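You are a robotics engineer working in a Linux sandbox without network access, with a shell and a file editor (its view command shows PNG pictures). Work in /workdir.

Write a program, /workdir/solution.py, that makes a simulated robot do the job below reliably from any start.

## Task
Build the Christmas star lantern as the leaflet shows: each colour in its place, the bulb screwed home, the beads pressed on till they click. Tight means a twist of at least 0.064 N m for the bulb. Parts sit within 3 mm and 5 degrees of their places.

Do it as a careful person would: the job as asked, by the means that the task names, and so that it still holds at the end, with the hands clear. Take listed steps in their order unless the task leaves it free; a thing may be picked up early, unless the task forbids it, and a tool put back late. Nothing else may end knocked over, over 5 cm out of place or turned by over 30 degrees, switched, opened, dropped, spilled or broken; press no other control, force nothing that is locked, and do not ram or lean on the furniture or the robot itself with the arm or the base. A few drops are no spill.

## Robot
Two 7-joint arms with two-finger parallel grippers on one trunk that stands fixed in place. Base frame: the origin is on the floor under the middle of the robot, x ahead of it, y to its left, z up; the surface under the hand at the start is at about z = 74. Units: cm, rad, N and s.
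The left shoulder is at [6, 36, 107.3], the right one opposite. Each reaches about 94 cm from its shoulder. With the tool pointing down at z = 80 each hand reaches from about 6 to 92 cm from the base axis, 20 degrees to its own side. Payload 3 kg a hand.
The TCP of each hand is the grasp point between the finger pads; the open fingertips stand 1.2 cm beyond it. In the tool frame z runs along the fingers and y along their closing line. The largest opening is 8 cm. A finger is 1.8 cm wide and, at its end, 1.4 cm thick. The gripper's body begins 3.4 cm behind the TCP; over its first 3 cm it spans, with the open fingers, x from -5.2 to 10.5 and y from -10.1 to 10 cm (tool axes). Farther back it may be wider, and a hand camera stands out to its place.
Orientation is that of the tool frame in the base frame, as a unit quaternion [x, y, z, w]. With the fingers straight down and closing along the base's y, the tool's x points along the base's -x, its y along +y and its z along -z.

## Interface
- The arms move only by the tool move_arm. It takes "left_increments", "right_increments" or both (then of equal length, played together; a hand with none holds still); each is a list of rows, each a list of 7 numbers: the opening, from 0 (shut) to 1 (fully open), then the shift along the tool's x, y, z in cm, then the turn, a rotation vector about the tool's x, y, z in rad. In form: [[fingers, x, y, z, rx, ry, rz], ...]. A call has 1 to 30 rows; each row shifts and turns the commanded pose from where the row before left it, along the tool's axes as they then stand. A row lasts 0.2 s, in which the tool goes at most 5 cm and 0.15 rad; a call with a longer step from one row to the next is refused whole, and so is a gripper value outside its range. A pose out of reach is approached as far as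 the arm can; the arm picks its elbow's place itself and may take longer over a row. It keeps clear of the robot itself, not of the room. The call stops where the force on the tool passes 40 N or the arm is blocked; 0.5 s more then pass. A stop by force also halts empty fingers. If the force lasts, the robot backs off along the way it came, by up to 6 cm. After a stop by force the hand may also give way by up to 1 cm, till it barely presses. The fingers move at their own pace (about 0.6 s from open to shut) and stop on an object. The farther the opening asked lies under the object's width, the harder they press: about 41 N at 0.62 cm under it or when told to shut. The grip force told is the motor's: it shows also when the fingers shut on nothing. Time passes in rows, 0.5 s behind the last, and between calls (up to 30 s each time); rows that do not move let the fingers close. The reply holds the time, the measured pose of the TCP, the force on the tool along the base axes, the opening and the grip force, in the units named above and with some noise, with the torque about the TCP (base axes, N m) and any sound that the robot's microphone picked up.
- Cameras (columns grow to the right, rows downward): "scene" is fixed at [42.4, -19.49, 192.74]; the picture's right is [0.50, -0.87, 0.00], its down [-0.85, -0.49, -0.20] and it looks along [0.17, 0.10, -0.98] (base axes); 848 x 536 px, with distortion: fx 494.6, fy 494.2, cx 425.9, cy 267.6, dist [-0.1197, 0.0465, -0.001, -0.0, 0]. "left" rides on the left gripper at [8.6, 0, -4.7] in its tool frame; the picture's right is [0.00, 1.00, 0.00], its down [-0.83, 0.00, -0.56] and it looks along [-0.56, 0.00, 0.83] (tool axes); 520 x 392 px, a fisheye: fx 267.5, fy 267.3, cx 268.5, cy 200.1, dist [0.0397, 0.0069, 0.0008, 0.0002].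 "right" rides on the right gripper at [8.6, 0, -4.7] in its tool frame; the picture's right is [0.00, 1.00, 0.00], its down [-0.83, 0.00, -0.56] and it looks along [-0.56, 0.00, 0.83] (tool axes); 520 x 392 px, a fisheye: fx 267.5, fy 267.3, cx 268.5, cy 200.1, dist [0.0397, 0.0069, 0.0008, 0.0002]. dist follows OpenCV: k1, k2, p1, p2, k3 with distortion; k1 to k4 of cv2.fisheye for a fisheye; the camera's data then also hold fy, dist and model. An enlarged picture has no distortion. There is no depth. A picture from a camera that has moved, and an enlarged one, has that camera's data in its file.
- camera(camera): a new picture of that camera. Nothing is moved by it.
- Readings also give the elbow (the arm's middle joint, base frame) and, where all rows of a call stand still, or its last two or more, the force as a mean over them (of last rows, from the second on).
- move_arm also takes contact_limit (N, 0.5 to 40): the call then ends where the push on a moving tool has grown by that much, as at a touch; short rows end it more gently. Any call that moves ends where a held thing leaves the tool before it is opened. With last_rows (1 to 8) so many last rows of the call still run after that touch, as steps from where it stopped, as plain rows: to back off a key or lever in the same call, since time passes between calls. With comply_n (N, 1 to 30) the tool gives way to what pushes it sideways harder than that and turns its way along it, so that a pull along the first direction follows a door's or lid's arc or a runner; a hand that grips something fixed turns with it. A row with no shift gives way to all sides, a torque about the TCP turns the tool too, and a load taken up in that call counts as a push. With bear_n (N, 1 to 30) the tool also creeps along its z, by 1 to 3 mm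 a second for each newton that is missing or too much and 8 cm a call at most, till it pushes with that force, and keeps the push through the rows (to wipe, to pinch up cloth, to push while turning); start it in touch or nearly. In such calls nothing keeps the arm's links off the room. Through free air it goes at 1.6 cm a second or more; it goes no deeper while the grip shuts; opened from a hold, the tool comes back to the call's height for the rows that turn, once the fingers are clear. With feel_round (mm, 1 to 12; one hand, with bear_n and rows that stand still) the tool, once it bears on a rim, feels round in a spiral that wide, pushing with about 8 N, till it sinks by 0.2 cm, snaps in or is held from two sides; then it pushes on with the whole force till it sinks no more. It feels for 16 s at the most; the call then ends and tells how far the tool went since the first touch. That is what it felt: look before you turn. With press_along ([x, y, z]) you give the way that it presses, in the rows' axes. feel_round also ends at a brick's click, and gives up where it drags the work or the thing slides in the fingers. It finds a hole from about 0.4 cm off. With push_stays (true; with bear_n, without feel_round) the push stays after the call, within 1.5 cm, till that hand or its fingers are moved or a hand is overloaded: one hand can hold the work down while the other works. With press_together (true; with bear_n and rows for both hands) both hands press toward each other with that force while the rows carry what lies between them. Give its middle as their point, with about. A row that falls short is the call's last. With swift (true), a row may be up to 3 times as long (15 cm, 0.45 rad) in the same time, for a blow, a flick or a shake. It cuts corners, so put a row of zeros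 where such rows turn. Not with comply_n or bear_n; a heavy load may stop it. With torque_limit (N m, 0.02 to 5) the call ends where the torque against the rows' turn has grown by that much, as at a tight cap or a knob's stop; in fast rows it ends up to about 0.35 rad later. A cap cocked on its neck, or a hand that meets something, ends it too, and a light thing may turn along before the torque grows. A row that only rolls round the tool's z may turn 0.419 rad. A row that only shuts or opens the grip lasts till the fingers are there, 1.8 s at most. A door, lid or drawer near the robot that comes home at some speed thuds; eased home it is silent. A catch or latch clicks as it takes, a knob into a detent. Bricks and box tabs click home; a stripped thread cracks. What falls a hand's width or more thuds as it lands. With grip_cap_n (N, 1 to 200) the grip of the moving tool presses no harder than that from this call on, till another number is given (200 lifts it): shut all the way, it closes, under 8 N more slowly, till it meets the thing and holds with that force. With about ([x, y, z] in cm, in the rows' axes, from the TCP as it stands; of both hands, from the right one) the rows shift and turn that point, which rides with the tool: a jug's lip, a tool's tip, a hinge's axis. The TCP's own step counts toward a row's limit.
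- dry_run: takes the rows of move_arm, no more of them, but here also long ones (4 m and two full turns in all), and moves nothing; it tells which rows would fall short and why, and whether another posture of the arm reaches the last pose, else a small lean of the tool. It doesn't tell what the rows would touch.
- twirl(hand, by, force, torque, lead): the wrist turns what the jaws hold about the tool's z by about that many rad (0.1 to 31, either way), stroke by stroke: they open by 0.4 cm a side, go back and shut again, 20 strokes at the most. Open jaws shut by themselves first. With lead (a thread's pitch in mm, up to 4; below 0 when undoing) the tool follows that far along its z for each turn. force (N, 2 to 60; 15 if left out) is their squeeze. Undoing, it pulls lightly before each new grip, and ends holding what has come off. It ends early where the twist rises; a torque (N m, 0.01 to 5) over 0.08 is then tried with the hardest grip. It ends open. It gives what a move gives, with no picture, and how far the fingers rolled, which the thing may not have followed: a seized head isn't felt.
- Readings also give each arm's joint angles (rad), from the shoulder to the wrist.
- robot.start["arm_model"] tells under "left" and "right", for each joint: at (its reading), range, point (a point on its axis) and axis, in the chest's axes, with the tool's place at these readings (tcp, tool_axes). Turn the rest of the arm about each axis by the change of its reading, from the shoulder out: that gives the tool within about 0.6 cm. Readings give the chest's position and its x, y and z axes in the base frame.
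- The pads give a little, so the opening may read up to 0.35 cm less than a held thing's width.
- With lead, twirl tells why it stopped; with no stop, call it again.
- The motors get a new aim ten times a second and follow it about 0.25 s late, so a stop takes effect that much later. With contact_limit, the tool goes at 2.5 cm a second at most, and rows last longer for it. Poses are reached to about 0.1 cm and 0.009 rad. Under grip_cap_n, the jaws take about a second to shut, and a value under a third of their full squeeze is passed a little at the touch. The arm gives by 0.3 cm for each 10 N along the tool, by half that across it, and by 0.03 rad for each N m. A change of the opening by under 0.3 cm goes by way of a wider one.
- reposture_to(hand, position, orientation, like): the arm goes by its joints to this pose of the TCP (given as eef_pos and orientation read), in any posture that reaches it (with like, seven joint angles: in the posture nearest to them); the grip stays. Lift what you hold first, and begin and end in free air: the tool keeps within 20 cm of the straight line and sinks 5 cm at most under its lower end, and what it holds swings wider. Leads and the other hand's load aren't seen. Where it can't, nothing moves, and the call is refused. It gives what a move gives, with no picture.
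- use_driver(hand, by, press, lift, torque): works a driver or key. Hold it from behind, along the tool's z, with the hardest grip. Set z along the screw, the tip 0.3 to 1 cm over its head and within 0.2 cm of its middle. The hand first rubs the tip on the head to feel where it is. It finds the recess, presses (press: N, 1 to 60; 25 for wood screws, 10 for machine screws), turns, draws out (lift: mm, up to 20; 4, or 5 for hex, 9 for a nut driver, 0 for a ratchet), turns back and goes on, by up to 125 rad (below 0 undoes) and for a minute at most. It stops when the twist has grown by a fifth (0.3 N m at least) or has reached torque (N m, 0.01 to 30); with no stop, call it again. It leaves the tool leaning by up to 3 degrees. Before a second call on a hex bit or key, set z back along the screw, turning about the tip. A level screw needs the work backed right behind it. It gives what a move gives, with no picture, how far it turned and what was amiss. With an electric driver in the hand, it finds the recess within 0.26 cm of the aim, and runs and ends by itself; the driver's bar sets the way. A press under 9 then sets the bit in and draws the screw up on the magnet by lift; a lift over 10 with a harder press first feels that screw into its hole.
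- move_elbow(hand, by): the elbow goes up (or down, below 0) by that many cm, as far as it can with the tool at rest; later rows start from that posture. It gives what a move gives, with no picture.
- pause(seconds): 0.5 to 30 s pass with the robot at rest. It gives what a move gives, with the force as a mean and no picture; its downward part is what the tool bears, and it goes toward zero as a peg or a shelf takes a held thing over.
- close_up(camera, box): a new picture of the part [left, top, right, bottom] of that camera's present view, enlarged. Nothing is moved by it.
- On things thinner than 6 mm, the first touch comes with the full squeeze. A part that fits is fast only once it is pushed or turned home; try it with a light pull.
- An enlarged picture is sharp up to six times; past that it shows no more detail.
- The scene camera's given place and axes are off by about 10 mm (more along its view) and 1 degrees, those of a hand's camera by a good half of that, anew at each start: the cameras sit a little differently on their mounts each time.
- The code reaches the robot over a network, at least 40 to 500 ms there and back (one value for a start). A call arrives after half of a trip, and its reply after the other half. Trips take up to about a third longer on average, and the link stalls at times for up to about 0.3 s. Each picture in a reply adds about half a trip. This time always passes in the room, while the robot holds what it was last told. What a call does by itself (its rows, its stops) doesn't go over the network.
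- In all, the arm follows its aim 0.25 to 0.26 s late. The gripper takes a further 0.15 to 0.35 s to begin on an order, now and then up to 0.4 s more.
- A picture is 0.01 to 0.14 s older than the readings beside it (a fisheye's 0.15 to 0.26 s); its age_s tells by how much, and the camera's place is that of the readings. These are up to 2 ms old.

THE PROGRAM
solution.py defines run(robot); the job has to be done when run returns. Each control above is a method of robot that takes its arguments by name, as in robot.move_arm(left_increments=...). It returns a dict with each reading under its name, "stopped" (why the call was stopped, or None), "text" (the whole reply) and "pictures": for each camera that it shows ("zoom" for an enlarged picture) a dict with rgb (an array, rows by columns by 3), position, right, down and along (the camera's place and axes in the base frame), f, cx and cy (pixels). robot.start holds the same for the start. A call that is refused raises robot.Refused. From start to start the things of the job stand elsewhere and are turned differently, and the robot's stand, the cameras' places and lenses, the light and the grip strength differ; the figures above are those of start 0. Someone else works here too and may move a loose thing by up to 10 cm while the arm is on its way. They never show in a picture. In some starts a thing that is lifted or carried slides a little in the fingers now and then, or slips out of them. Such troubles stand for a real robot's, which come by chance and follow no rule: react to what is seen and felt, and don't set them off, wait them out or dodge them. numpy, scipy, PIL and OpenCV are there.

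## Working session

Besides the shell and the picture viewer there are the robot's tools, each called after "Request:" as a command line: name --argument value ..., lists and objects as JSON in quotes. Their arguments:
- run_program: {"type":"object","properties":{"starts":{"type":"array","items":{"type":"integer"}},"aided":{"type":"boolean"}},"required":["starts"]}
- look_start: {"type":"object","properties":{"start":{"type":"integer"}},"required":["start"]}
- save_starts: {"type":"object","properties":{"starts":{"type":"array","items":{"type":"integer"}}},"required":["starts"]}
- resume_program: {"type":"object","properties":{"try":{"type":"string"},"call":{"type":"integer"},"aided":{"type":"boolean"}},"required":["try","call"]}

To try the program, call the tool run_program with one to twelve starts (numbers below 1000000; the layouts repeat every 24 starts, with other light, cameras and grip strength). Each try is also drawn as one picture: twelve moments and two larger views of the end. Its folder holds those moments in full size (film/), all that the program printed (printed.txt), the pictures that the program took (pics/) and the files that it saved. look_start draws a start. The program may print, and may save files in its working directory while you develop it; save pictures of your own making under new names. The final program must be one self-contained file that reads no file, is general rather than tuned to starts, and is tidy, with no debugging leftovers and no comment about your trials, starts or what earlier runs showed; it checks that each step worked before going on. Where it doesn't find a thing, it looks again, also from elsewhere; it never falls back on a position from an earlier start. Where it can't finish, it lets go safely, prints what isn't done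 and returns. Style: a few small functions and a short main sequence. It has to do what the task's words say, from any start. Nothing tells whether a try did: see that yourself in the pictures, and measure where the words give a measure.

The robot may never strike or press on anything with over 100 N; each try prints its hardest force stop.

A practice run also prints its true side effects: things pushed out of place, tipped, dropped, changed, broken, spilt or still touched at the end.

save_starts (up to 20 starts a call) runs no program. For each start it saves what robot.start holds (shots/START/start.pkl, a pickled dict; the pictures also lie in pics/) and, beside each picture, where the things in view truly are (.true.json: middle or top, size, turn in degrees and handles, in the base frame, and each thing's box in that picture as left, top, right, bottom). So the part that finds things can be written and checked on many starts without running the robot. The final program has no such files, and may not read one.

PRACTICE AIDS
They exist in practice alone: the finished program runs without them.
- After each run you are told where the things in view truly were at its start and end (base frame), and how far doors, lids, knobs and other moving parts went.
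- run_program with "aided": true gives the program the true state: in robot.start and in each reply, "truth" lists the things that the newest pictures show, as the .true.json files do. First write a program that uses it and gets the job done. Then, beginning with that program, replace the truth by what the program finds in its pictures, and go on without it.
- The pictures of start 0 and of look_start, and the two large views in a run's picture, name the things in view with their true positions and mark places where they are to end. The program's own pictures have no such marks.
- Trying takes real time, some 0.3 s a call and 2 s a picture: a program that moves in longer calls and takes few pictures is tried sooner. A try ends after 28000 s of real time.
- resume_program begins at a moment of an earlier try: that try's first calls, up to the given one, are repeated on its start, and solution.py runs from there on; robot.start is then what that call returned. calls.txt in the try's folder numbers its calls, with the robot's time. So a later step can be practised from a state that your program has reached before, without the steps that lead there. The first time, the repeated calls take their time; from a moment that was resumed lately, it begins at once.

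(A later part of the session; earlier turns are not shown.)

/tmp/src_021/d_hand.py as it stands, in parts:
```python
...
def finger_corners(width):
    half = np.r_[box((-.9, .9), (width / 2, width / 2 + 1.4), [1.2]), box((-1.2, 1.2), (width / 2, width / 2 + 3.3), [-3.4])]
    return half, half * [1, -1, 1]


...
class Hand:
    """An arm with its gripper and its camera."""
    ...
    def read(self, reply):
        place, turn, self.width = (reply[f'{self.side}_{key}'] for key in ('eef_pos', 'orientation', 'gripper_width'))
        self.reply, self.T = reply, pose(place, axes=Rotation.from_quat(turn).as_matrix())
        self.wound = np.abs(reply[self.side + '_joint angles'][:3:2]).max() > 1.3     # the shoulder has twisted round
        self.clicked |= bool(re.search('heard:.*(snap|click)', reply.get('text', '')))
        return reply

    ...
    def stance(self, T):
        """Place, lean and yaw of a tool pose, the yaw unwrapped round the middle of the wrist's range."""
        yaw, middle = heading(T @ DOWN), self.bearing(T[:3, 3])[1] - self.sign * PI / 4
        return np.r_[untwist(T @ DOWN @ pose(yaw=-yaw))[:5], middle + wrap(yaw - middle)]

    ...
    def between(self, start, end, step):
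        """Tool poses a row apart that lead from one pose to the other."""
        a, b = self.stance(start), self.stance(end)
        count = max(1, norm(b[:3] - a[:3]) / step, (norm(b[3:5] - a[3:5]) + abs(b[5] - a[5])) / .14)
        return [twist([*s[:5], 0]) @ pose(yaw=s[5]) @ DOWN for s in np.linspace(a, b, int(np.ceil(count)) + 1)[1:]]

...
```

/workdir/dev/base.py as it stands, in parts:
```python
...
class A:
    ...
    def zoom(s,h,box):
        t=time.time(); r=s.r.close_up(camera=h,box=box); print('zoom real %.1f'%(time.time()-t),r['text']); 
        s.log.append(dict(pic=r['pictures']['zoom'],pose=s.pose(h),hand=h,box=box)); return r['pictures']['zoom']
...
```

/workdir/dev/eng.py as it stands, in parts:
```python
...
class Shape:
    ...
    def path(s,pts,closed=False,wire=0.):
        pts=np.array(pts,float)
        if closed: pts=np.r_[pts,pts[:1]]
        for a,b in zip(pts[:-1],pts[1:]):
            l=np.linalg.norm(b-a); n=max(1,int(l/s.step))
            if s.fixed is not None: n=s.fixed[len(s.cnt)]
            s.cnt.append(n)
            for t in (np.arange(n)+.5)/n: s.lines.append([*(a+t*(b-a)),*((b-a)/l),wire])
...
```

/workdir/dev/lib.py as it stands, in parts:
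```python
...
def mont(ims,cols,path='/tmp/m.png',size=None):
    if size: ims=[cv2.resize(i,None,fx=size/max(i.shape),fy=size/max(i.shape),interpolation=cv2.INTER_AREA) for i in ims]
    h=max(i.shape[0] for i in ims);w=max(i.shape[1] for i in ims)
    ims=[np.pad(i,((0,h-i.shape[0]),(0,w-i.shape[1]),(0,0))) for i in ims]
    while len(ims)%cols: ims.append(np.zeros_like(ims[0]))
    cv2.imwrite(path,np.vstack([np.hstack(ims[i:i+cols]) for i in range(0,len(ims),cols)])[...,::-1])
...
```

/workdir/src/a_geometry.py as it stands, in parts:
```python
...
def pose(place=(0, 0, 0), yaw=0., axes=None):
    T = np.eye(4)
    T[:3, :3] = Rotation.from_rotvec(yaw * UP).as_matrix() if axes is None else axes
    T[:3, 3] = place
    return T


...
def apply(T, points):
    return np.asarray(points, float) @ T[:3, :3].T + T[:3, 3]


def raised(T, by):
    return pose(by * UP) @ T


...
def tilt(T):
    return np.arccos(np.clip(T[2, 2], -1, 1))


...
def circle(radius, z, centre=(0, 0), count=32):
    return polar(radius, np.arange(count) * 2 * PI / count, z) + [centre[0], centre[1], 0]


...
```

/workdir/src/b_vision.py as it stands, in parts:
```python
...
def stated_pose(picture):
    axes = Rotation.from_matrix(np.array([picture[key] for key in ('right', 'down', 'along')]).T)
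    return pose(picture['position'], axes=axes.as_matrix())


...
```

```bash
cd /workdir && ls runs/026_start156/pics | grep -v json | tr '\n' ' ' | cut -c1-6000; echo; sed -n 225,380p runs/026_start156/calls.txt | tr '\n' ';'; cat dev/zooms.py
```

```text
000_left.png 000_right.png 000_scene.png 004_right.png 006_right.png 009_right.png 013_left.png 015_left.png 018_left.png 021_zoom.png 025_zoom.png 028_zoom.png 031_zoom.png 034_right.png 035_zoom.png 038_zoom.png 044_zoom.png 053_zoom.png 057_left.png 058_zoom.png 061_zoom.png 068_zoom.png 076_right.png 077_zoom.png 079_zoom.png 085_zoom.png 107_zoom.png 109_right.png 110_zoom.png 113_zoom.png 115_zoom.png 121_zoom.png 129_zoom.png 132_right.png 133_zoom.png 135_zoom.png 140_zoom.png 147_zoom.png 149_right.png 150_zoom.png 153_zoom.png 158_zoom.png 166_zoom.png 168_right.png 169_zoom.png 172_zoom.png 177_zoom.png 186_zoom.png 188_right.png 189_zoom.png 191_zoom.png 198_zoom.png 205_zoom.png 209_left.png 210_zoom.png 212_zoom.png 222_right.png 224_right.png 226_right.png 228_right.png 231_left.png 233_left.png 236_left.png 238_left.png 239_zoom.png 241_zoom.png 247_zoom.png 253_right.png 254_zoom.png 257_zoom.png 259_zoom.png 264_zoom.png 273_zoom.png 276_right.png 277_zoom.png 281_zoom.png 287_zoom.png 293_right.png 294_zoom.png 296_right.png 297_zoom.png 299_zoom.png 304_zoom.png 307_zoom.png 312_right.png 313_zoom.png 315_zoom.png 317_right.png 319_right.png 323_right.png 327_left.png 331_left.png 333_left.png 336_zoom.png 338_zoom.png 343_zoom.png 348_zoom.png 356_zoom.png 358_right.png 359_zoom.png 362_zoom.png 368_zoom.png 374_zoom.png 376_right.png 377_zoom.png 379_right.png 381_right.png 384_right.png 386_right.png 389_left.png 391_left.png 393_left.png 396_right.png 397_zoom.png 399_right.png 401_right.png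 403_right.png 407_left.png 409_left.png 411_left.png 414_right.png 415_zoom.png 417_zoom.png 419_zoom.png 420_right.png 423_zoom.png 425_zoom.png 426_right.png 428_zoom.png 432_zoom.png 434_zoom.png 435_right.png 438_zoom.png 443_zoom.png 448_right.png 449_zoom.png 451_zoom.png 453_zoom.png 458_zoom.png 466_zoom.png 469_left.png 470_zoom.png 474_zoom.png 479_zoom.png 485_right.png 486_zoom.png 489_zoom.png 494_zoom.png 501_zoom.png 505_right.png 506_zoom.png 508_zoom.png 513_zoom.png 519_zoom.png 522_right.png 523_zoom.png 525_zoom.png 530_zoom.png 536_zoom.png 538_right.png 539_zoom.png 541_zoom.png 543_zoom.png 548_zoom.png 557_zoom.png 559_right.png 560_zoom.png 562_zoom.png 567_zoom.png 576_zoom.png 578_right.png 580_right.png 582_right.png 584_right.png 587_left.png 589_left.png 591_left.png 595_right.png 597_right.png 599_right.png 602_left.png 604_left.png 606_left.png 609_zoom.png 611_zoom.png 614_zoom.png 616_zoom.png 618_zoom.png 622_zoom.png 624_zoom.png 627_zoom.png 631_zoom.png 633_zoom.png 635_zoom.png 639_zoom.png 641_zoom.png 644_zoom.png 648_zoom.png 650_zoom.png 652_zoom.png 656_zoom.png 658_zoom.png 661_zoom.png 

225 581.2 s move_arm;226 581.4 s close_up;227 583.1 s move_arm;228 584.7 s move_arm;229 585.8 s move_arm;230 586.8 s move_arm;231 587.9 s move_arm;232 593.2 s move_arm;233 594.4 s move_arm;234 595.8 s move_arm;235 596.0 s close_up;236 599.8 s move_arm;237 599.9 s camera;238 601.2 s close_up;239 609.7 s move_arm;240 610.9 s pause;241 612.2 s move_arm;242 612.3 s close_up;243 613.9 s move_arm;244 616.1 s move_arm;245 617.5 s move_arm;246 624.3 s move_arm;247 626.3 s move_arm;248 626.5 s close_up;249 627.9 s move_arm;250 629.6 s move_arm;251 631.0 s move_arm;252 633.4 s move_arm;253 633.5 s camera;254 635.4 s close_up;255 640.6 s move_arm;256 640.7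 s camera;257 642.7 s close_up;258 649.2 s move_arm;259 649.4 s close_up;260 650.9 s move_arm;261 653.1 s move_arm;262 654.4 s move_arm;263 658.9 s move_arm;264 659.0 s close_up;265 664.4 s move_arm;266 664.5 s close_up;267 670.1 s move_arm;268 671.2 s move_arm;269 672.7 s move_arm;270 676.0 s move_arm;271 676.2 s camera;272 678.1 s close_up;273 683.4 s move_arm;274 683.6 s close_up;275 686.7 s move_arm;276 686.8 s camera;277 689.2 s move_arm;278 689.3 s camera;279 692.4 s move_arm;280 693.6 s pause;281 694.8 s move_arm;282 695.0 s camera;283 697.3 s move_arm;284 701.3 s move_arm;285 701.4 s camera;286 705.4 s move_arm;287 707.6 s reposture_to;288 711.3 s move_arm;289 711.5 s camera;290 714.1 s move_arm;291 714.2 s camera;292 724.3 s move_arm;293 728.4 s move_arm;294 728.6 s close_up;295 732.6 s move_arm;296 732.8 s close_up;297 739.5 s move_arm;298 740.7 s pause;299 742.0 s move_arm;300 742.1 s close_up;301 743.6 s move_arm;302 745.8 s move_arm;303 747.0 s move_arm;304 752.2 s move_arm;305 752.4 s close_up;306 754.4 s move_arm;307 756.0 s move_arm;308 757.1 s move_arm;309 758.2 s move_arm;310 763.5 s move_arm;311 764.7 s move_arm;312 766.1 s move_arm;313 766.3 s close_up;314 770.2 s move_arm;315 770.4 s camera;316 772.3 s close_up;317 779.0 s move_arm;318 779.1 s close_up;319 780.6 s move_arm;320 782.9 s move_arm;321 784.1 s move_arm;322 790.9 s move_arm;323 791.8 s move_arm;324 791.9 s close_up;325 793.8 s move_arm;326 795.5 s move_arm;327 800.7 s move_arm;328 802.0 s move_arm;329 803.4 s move_arm;330 803.5 s close_up;331 807.6 s move_arm;332 807.8 s camera;333 809.7 s close_up;334 815.4 s move_arm;335 815.6 s camera;336 818.2 s move_arm;337 818.3 s camera;338 822.2 s move_arm;339 822.4 s camera;340 825.2 s move_arm;341 825.4 s camera;342 828.0 s move_arm;343 832.1 s move_arm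;344 832.2 s camera;345 835.5 s move_arm;346 835.6 s camera;347 838.6 s move_arm;348 838.8 s camera;349 850.8 s move_arm;350 852.9 s move_arm;351 853.0 s camera;352 854.9 s close_up;353 859.2 s move_arm;354 859.3 s camera;355 861.7 s move_arm;356 861.9 s camera;357 864.8 s move_arm;358 865.0 s camera;359 867.4 s move_arm;360 871.3 s move_arm;361 871.4 s camera;362 874.2 s move_arm;363 874.4 s camera;364 876.9 s move_arm;365 877.1 s camera;366 887.5 s move_arm;367 889.7 s move_arm;368 889.8 s camera;369 891.7 s close_up;370 895.7 s move_arm;371 895.9 s close_up;372 899.4 s move_arm;373 899.5 s close_up;374 899.7 s camera;375 916.0 s move_arm;376 916.1 s close_up;377 919.6 s move_arm;378 919.8 s close_up;379 920.0 s camera;380 937.0 s move_arm;exec(open('/workdir/dev/lib.py').read())
ims=[]
for a in sys.argv[1:]:
    r,lo,hi=a.split(':')
    f=sorted(glob.glob(f'/workdir/runs/{r}/pics/*zoom*.png'),key=lambda f:int(os.path.basename(f).split('_')[0]))
    for i,x in list(enumerate(f))[int(lo):int(hi)]:
        im=cv2.resize(cv2.imread(x)[...,::-1],(240,240),interpolation=cv2.INTER_AREA); cv2.putText(im,f'{r[-3:]} {i} '+os.path.basename(x)[:3],(4,16),0,.5,(255,255,0),1); ims.append(im)
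mont(ims,8)
```

View /workdir/runs/026_start156/film/07_779s.png

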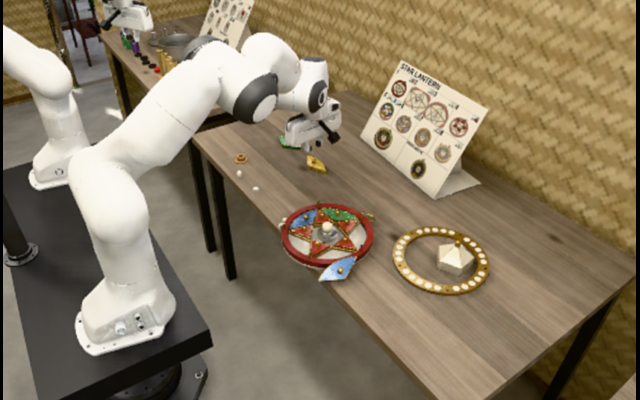

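View /workdir/runs/026_start156/film/06_566s.png

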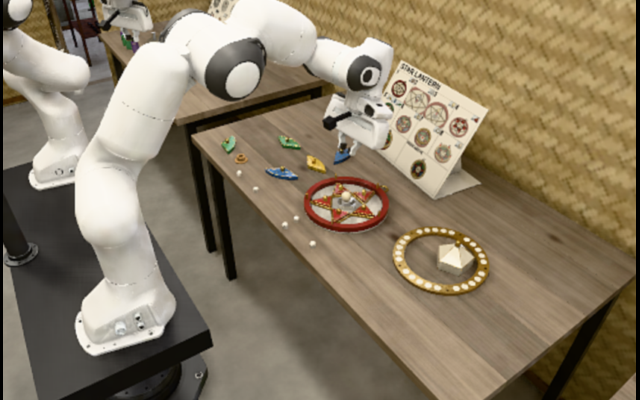

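```bash
cd /workdir && cat dev/lib.py | head -40; python3 - <<'E'
exec(open('/workdir/dev/lib.py').read())
f=sorted(glob.glob('/workdir/runs/026_start156/pics/*.png'),key=lambda f:int(os.path.basename(f).split('_')[0]))
ims=[]
for x in f:
    n=int(os.path.basename(x).split('_')[0])
    if 247<=n<=323:
        im=cv2.resize(cv2.imread(x)[...,::-1],(320,280),interpolation=cv2.INTER_AREA); cv2.putText(im,os.path.basename(x)[:-4],(4,16),0,.5,(255,255,0),1); ims.append(im)
mont(ims,5)
E
```

```text
import pickle,json,time,glob,sys,os
for _f in sorted(glob.glob('/workdir/src/[a-y]_*.py')): exec(compile(open(_f).read(),_f,'exec'))
np.set_printoptions(precision=3,suppress=True,linewidth=170)
def fingers0(T,w):
    s=Shape()
    for sg in(1,-1): s.solid(np.r_[box((-1.1,1.1),(sg*(w/2-.1),sg*(w/2+1.7)),(1.4,)),box((-1.5,1.5),(sg*(w/2-.1),sg*(w/2+3.5)),(-3.6,))])
    s.solid(box((-3,3),(-11,11),(-3.2,-9))); return [(s,T)]
def draw(view,things,others=(),im=None,col=(0,255,0)):
    im=view.rgb.copy() if im is None else im
    for sh,T in things:
        r=outline(sh,T,view,others)
        for u in view.project(r[:,:3]): cv2.circle(im,(int(round(u[0]*8)),int(round(u[1]*8))),6,col,-1,cv2.LINE_AA,3)
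    return im
def mont(ims,cols,path='/tmp/m.png',size=None):
    if size: ims=[cv2.resize(i,None,fx=size/max(i.shape),fy=size/max(i.shape),interpolation=cv2.INTER_AREA) for i in ims]
    h=max(i.shape[0] for i in ims);w=max(i.shape[1] for i in ims)
    ims=[np.pad(i,((0,h-i.shape[0]),(0,w-i.shape[1]),(0,0))) for i in ims]
    while len(ims)%cols: ims.append(np.zeros_like(ims[0]))
    cv2.imwrite(path,np.vstack([np.hstack(ims[i:i+cols]) for i in range(0,len(ims),cols)])[...,::-1])
def truth(s):
    return json.load(open(f'/workdir/shots/{s}/pics/000_scene.true.json'))['things']+json.load(open(f'/workdir/shots/{s}/pics/000_left.true.json'))['things']+json.load(open(f'/workdir/shots/{s}/pics/000_right.true.json'))['things']
def table_pic(tb,views):
    im=np.zeros((*GRID.shape[:2],3),np.uint8); best=np.full(GRID.shape[:2],9.)
    for v in views:
        tv=TopView(v,tb.level,tb.top); r=cv2.remap(v.rgb,v.project(np.dstack([GRID,np.full(GRID.shape[:2],75.2)])).astype(np.float32),None,1)
        m=tv.seen&(tv.slant<best); im[m]=r[m]; best[m]=tv.slant[m]
    for m,c in((tb.top,(255,255,255)),(tb.leaflet,(255,0,255)),(tb.clutter&tb.top,(0,90,255))):
        cv2.drawContours(im,cv2.findContours(m.astype(np.uint8),cv2.RETR_LIST,cv2.CHAIN_APPROX_NONE)[0],-1,c,1)
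    for k,l in tb.sightings.items():
        for p,sc in l: cv2.putText(im,f'{k.name[:3]}{sc:.1f}',tuple(int(c) for c in cell(p)[::-1]),0,.4,(0,255,255))
    return im
if os.path.exists('/tmp/m.png'): os.remove('/tmp/m.png')
KN={k.name:k for k in KINDS}
class Run:
    def __init__(s,d):
        s.d=d=glob.glob(f'/workdir/runs/{d}')[0]; x=pickle.load(open(d+'/fits.pkl','rb')); s.fits=x['fits']; s.states=x['states']
        calls=[int(l.split()[0]) for l in open(d+'/calls.txt') if l.split()[-1] in('camera','close_up')]
        files=sorted((f for f in glob.glob(d+'/pics/*.png') if not os.path.basename(f).startswith('000')),key=lambda f:int(os.path.basename(f).split('_')[0]))
        s.files=dict(zip(calls,files))
    def rgb(s,call): return cv2.imread(s.files[call])[...,::-1].copy()
```

View /tmp/m.png

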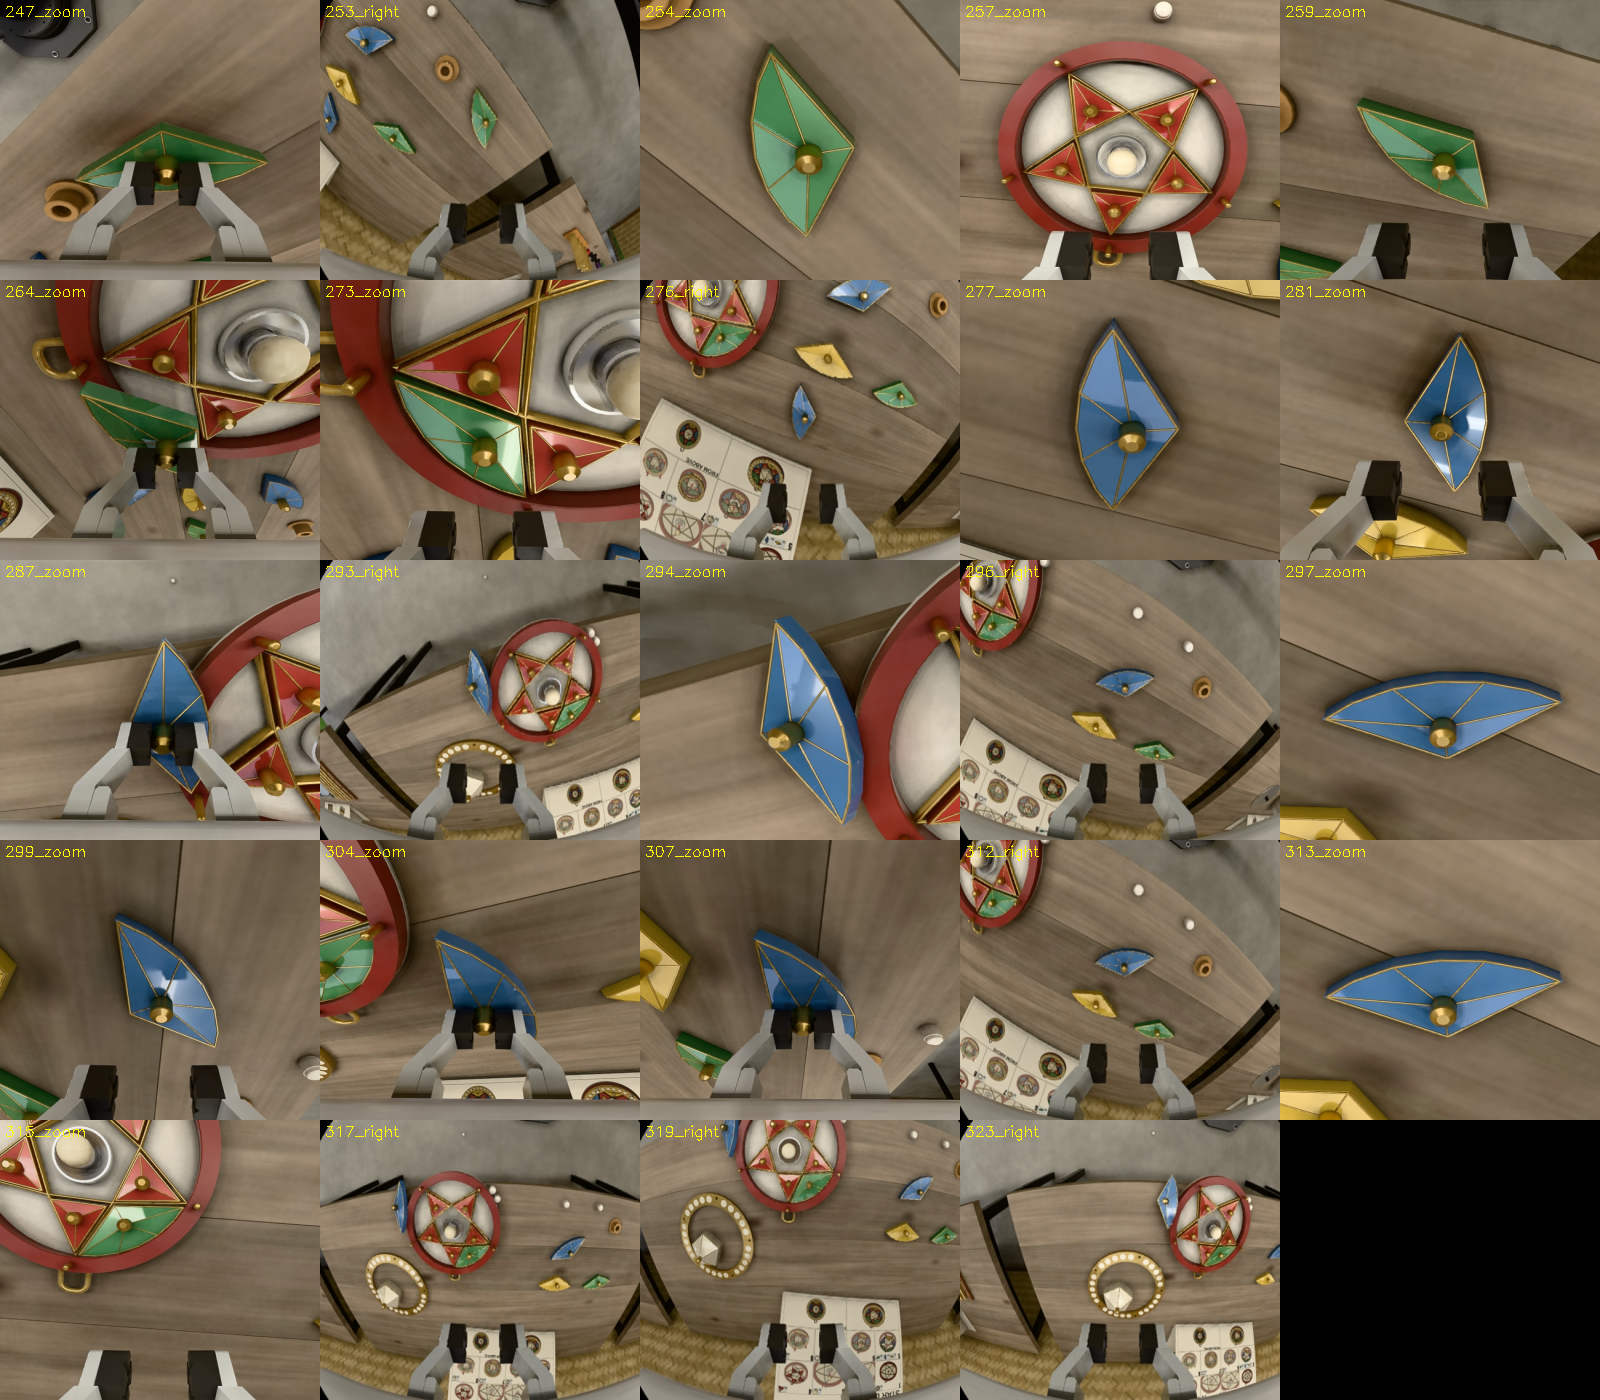

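```bash
cd /workdir && cat runs/026_start156/pics/281_zoom.json; echo; cat runs/026_start156/pics/287_zoom.json; echo; python3 - <<'E'
exec(open('/workdir/dev/lib.py').read())
st=pickle.load(open('/workdir/shots/12/start.pkl','rb')) if os.path.exists('/workdir/shots/12/start.pkl') else None
class R: start=st
h=Hand(R,'right')
def tool(n):
    j=json.load(open(f'/workdir/runs/026_start156/pics/{n}_zoom.json'))
    return stated_pose(j)@inv(h.camera)
A=tool(281);B=tool(287)
print(h.stance(A),h.stance(B))
pane=pose((82.6,-7.7,74),0)
G=raised(A,-5); held=inv(G)@pose((G[0,3],G[1,3],74))
load=np.r_[np.concatenate(finger_corners(0)),apply(held,circle(5.9,0))]
floor=74+5.3
way=[raised(T,max(0,floor-apply(T,load)[:,2].min())) for T in (G,B)]
for T in h.between(way[0],way[1],3.):
    L=T@held; print(L[:3,3], 'tilt %.2f'%tilt(L),'low %.2f'%(apply(T,load)[:,2].min()-74), 'dist to frame %.1f'%norm(L[:2,3]-[67.6,-30.1]))
E
```

```text
{"position": [89.06, -5.07, 89.13], "right": [0.3466, -0.938, 0.0041], "down": [-0.898, -0.3306, 0.2906], "along": [-0.2712, -0.1045, -0.9568], "f": 448.8, "cx": 265.8, "cy": 187.3, "age_s": 0.18}
{"position": [43.37, -49.5, 86.46], "right": [0.169, 0.9856, 0.0041], "down": [0.9421, -0.1627, 0.2934], "along": [0.2898, -0.0457, -0.956], "f": 326.9, "cx": 269.2, "cy": 193.2, "age_s": 0.173}
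[82.655 -7.477 81.987  0.103 -0.284  3.496] [ 50.141 -50.623  79.337   0.053   0.295  -0.169]
[81.52  -8.773 79.303] tilt 0.04 low 5.05 dist to frame 25.5
[ 80.397 -10.067  79.312] tilt 0.08 low 4.82 dist to frame 23.8
[ 79.286 -11.359  79.324] tilt 0.12 low 4.60 dist to frame 22.1
[ 78.187 -12.652  79.341] tilt 0.16 low 4.40 dist to frame 20.4
[ 77.101 -13.946  79.36 ] tilt 0.20 low 4.22 dist to frame 18.7
[ 76.027 -15.243  79.38 ] tilt 0.23 low 4.05 dist to frame 17.1
[ 74.965 -16.545  79.402] tilt 0.26 low 3.91 dist to frame 15.4
[ 73.915 -17.852  79.424] tilt 0.28 low 3.77 dist to frame 13.8
[ 72.876 -19.166  79.445] tilt 0.31 low 3.66 dist to frame 12.1
[ 71.846 -20.489  79.464] tilt 0.33 low 3.57 dist to frame 10.5
[ 70.825 -21.82   79.482] tilt 0.34 low 3.49 dist to frame 8.9
[ 69.812 -23.161  79.497] tilt 0.36 low 3.43 dist to frame 7.3
[ 68.806 -24.514  79.509] tilt 0.37 low 3.38 dist to frame 5.7
[ 67.804 -25.877  79.517] tilt 0.38 low 3.35 dist to frame 4.2
[ 66.805 -27.252  79.521] tilt 0.38 low 3.34 dist to frame 3.0
[ 65.808 -28.64   79.522] tilt 0.38 low 3.33 dist to frame 2.3
[ 64.812 -30.039  79.519] tilt 0.38 low 3.35 dist to frame 2.8
[ 63.814 -31.451  79.512] tilt 0.37 low 3.38 dist to frame 4.0
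[ 62.814 -32.875  79.501] tilt 0.36 low 3.43 dist to frame 5.5
[ 61.809 -34.311  79.487] tilt 0.35 low 3.50 dist to frame 7.2
[ 60.798 -35.758  79.471] tilt 0.33 low 3.57 dist to frame 8.8
[ 59.78  -37.215  79.452] tilt 0.31 low 3.67 dist to frame 10.6
[ 58.754 -38.682  79.432] tilt 0.28 low 3.78 dist to frame 12.3
[ 57.718 -40.157  79.412] tilt 0.26 low 3.91 dist to frame 14.1
[ 56.672 -41.64   79.391] tilt 0.23 low 4.06 dist to frame 15.9
[ 55.615 -43.13   79.372] tilt 0.20 low 4.22 dist to frame 17.7
[ 54.546 -44.624  79.354] tilt 0.16 low 4.41 dist to frame 19.5
[ 53.465 -46.122  79.339] tilt 0.12 low 4.61 dist to frame 21.4
[ 52.372 -47.623  79.327] tilt 0.09 low 4.82 dist to frame 23.2
[ 51.266 -49.124  79.319] tilt 0.04 low 5.06 dist to frame 25.1
[ 50.149 -50.625  79.317] tilt 0.00 low 5.30 dist to frame 26.9
```

```bash
cd /workdir && python3 - <<'E'
exec(open('/workdir/dev/lib.py').read())
f=sorted(glob.glob('/workdir/runs/026_start156/pics/*zoom.png'),key=lambda f:int(os.path.basename(f).split('_')[0]))
ims=[]
for x in f:
    n=int(os.path.basename(x).split('_')[0])
    if 576<=n<=700:
        im=cv2.resize(cv2.imread(x)[...,::-1],(320,320),interpolation=cv2.INTER_AREA); cv2.putText(im,os.path.basename(x)[:-4],(4,16),0,.5,(255,255,0),1); ims.append(im)
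mont(ims,5)
E
```

```text
(no output)
```

View /tmp/m.png

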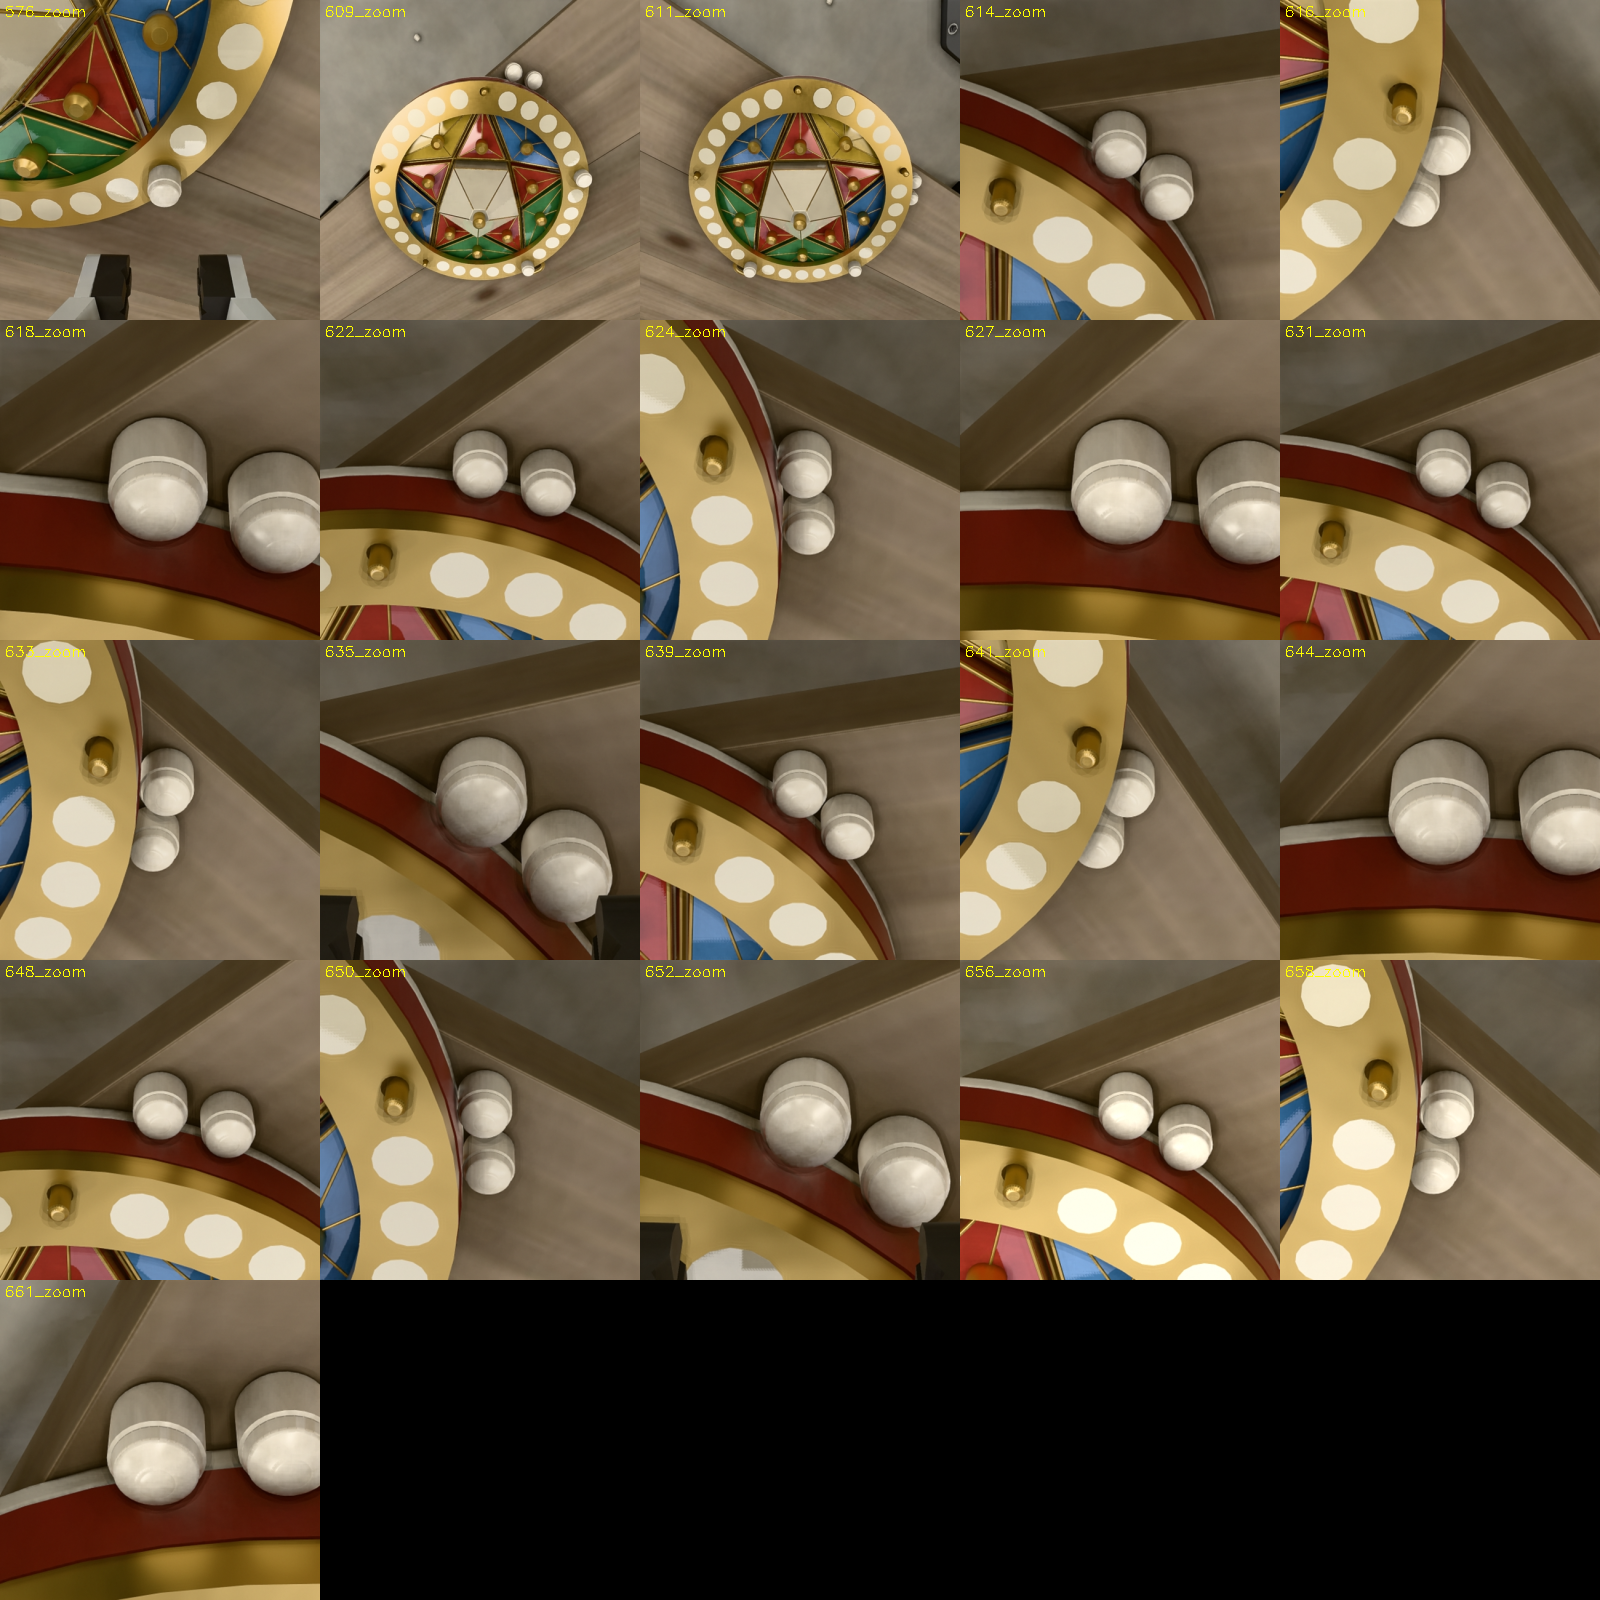

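```bash
cd /workdir && python3 - <<'E'
exec(open('/workdir/dev/lib.py').read())
f=sorted(glob.glob('/workdir/runs/026_start153/pics/*zoom.png'),key=lambda f:int(os.path.basename(f).split('_')[0]))
ims=[]
for x in f[:72]:
    im=cv2.resize(cv2.imread(x)[...,::-1],(200,200),interpolation=cv2.INTER_AREA); cv2.putText(im,os.path.basename(x)[:3],(4,16),0,.5,(255,255,0),1); ims.append(im)
mont(ims,9)
print(len(f))
E
```

```text
116
```

View /workdir/runs/026_start153/film.png

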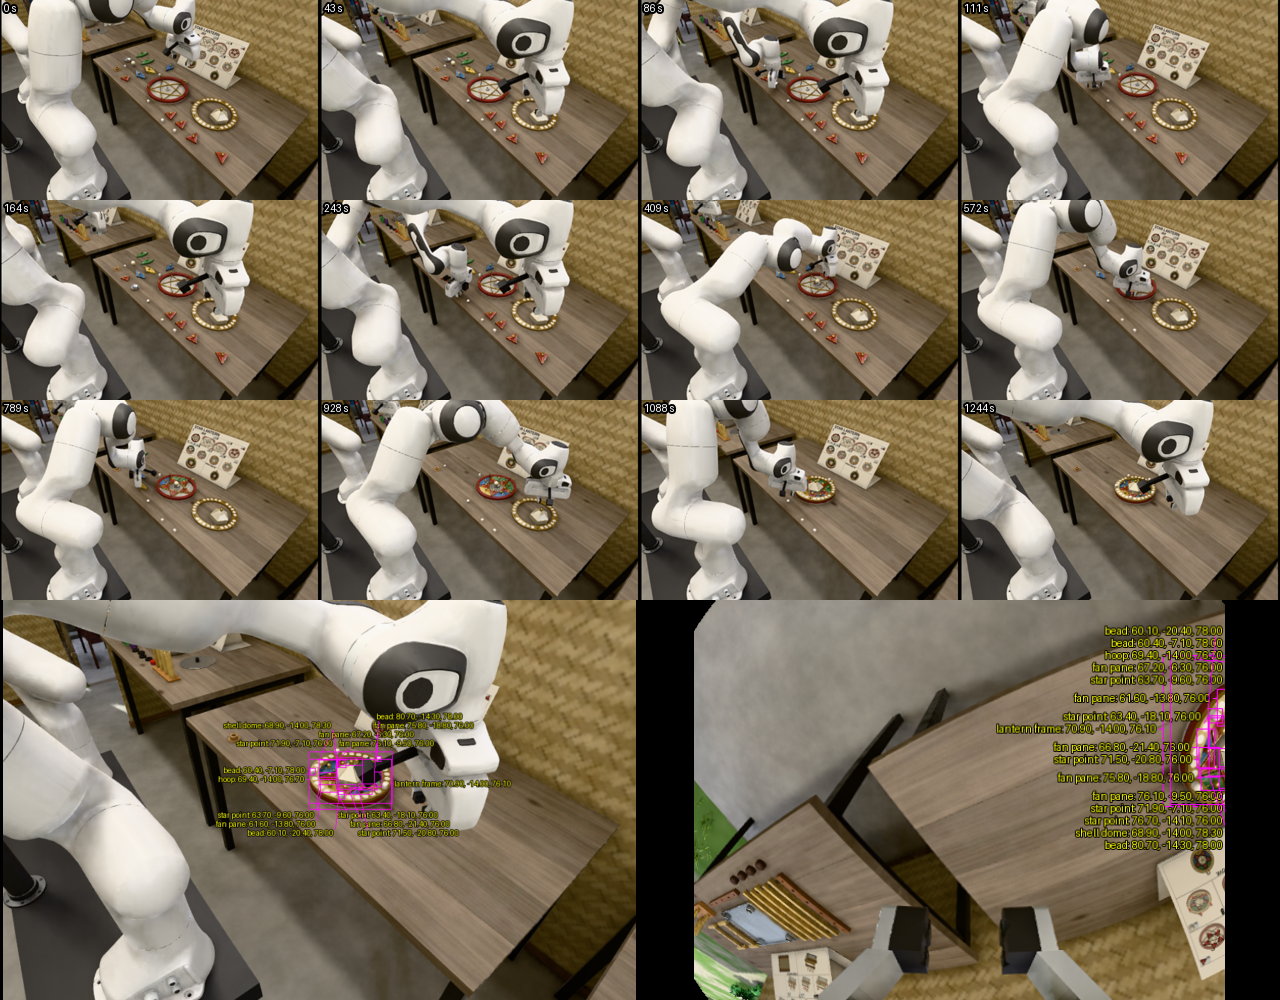

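View /tmp/m.png

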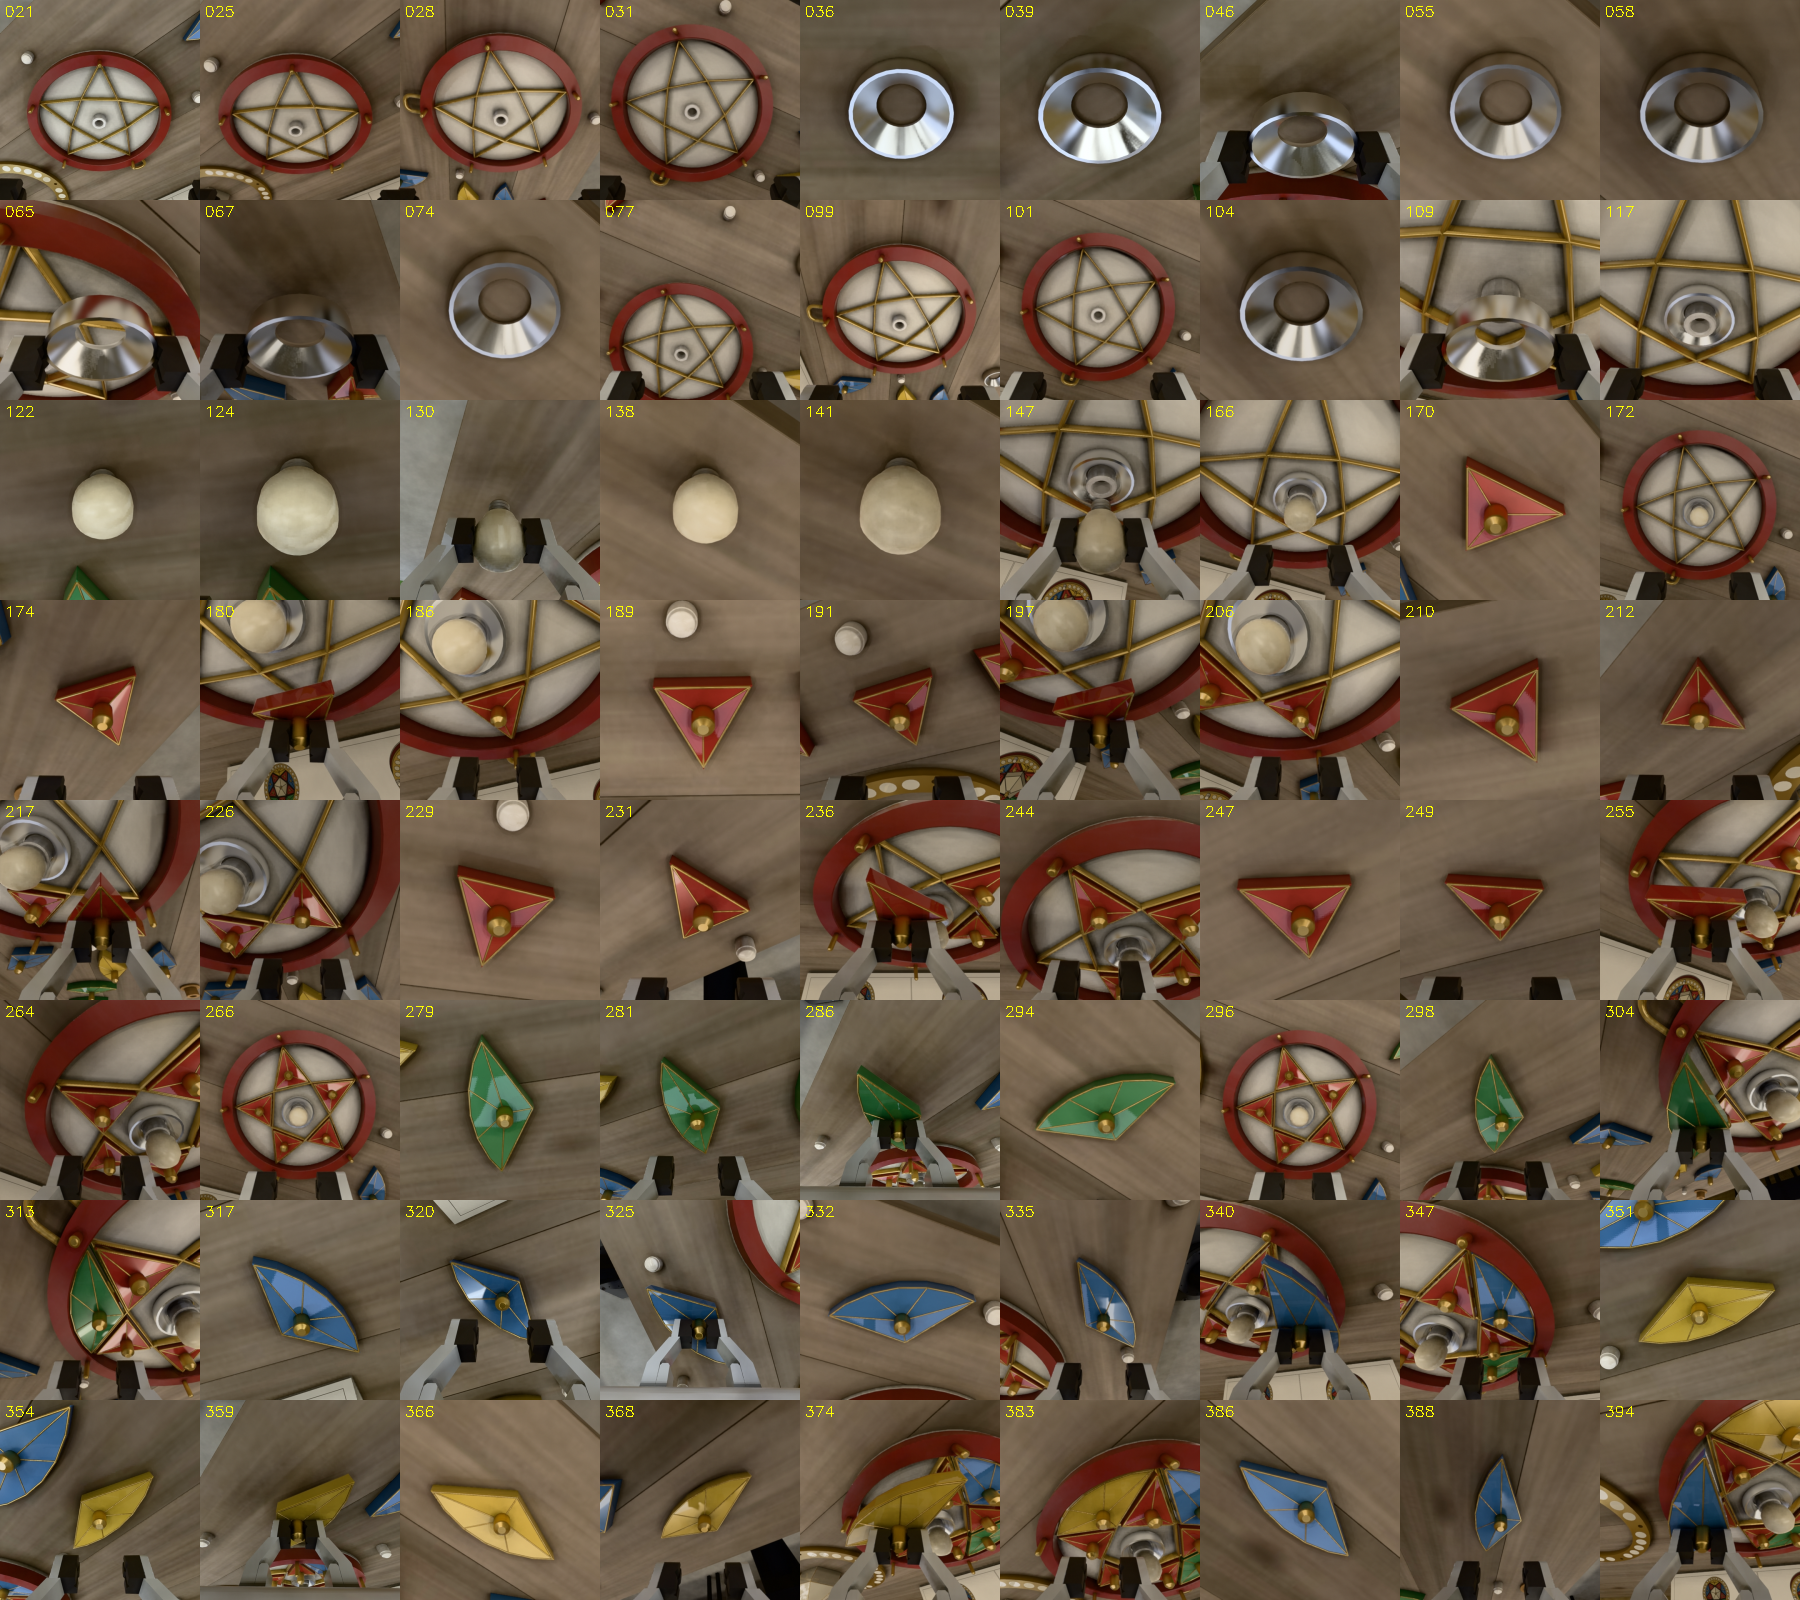

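```bash
cd /workdir && python3 - <<'E'
exec(open('/workdir/dev/lib.py').read())
st=pickle.load(open('/workdir/shots/9/start.pkl','rb'))
class R: start=st
h=Hand(R,'right')
for n in (46,55,58,65):
    j=json.load(open(f'/workdir/runs/026_start153/pics/{n:03d}_zoom.json'))
    T=stated_pose(j)@inv(h.camera); print(n,h.stance(T), 'from frame centre %.1f'%norm(T[:2,3]-[66.1,-11]))
E
sed -n 36,62p runs/026_start153/calls.txt | tr '\n' ';'; grep -n "DOME_TOP\|CLUTTER_TOP" src/*.py; cat dev/ed.py; grep -n -A14 "def travel" src/*.py
```

```text
46 [51.645  2.474 78.182  0.004 -0.003 -0.695] from frame centre 19.8
55 [46.987 -1.344 94.581  0.005  0.002  0.7  ] from frame centre 21.4
58 [51.747  2.788 80.867 -0.001 -0.003  1.049] from frame centre 19.9
65 [ 66.221 -10.724  79.351  -0.      0.001   0.667] from frame centre 0.3
36 92.9 s move_arm;37 94.4 s move_arm;38 98.5 s move_arm;39 102.7 s move_arm;40 102.8 s camera;41 104.7 s close_up;42 109.1 s move_arm;43 109.3 s close_up;44 110.7 s move_arm;45 112.6 s move_arm;46 114.3 s move_arm;47 117.4 s move_arm;48 117.6 s close_up;49 121.3 s move_arm;50 121.5 s close_up;51 127.5 s move_arm;52 129.1 s move_arm;53 130.6 s move_arm;54 132.7 s move_arm;55 132.8 s camera;56 134.8 s close_up;57 137.5 s move_arm;58 137.7 s close_up;59 140.8 s move_arm;60 140.9 s camera;61 143.5 s move_arm;62 143.7 s camera;src/e_builder.py:9:HIGH, DOME_TOP, CLUTTER_TOP, LEAFLET_TOP = 34., 8.3, 4.3, 29.
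src/e_builder.py:78:        masks = [(self.table.leaflet, LEAFLET_TOP), *((around(place, 1.), DOME_TOP) for place in self.domes())]
src/e_builder.py:80:            masks.append((self.table.occupied() & self.table.top & ~spare, CLUTTER_TOP))
src/e_builder.py:116:        floor = self.table.level + 1. + (DOME_TOP if near_dome or not kind else CLUTTER_TOP)
def sub(path, old, new):
    path = '/workdir/src/' + path
    s = open(path).read()
    assert s.count(old) == 1, (path, old, s.count(old))
    open(path, 'w').write(s.replace(old, new))
def between(path, a, b, new):
    path = '/workdir/src/' + path
    s = open(path).read()
    assert s.count(a) == 1, (path, a, s.count(a))
    i = s.index(a); j = s.index(b, i + 1) if b else len(s)
    open(path, 'w').write(s[:i] + new + s[j:])
src/e_builder.py:108:    def travel(self, hand, goal):
src/e_builder.py-109-        """Up, across and down to a pose, as low as the things on the way allow."""
src/e_builder.py-110-        kind, load = hand.kind, np.concatenate(finger_corners(hand.opening))
src/e_builder.py-111-        if kind:
src/e_builder.py-112-            load = np.r_[load, apply(hand.held, circle(kind.radius, 0))]
src/e_builder.py-113-        way = self.route(hand, hand.aim, goal, load)
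src/e_builder.py-114-        swept = np.concatenate([apply(T, load)[:, :2] for a, b in zip(way, way[1:]) for T in hand.between(a, b, 2.)])
src/e_builder.py-115-        near_dome = kind is not DOME and any(norm(swept - place, axis=1).min() < 8 for place in self.domes())
src/e_builder.py-116-        floor = self.table.level + 1. + (DOME_TOP if near_dome or not kind else CLUTTER_TOP)
src/e_builder.py-117-        way = [raised(T, max(0, floor - apply(T, load)[:, 2].min())) for T in way]
src/e_builder.py-118-        hand.move(*way, goal, step=3. if kind else 4.5)
src/e_builder.py-119-
src/e_builder.py-120-    def park(self, hand):
src/e_builder.py-121-        """Takes a hand out of the way, and there unwinds its arm if need be."""
src/e_builder.py-122-        place, wound = self.table.under(PARKING[hand.side]) + HIGH * UP, hand.wound
```

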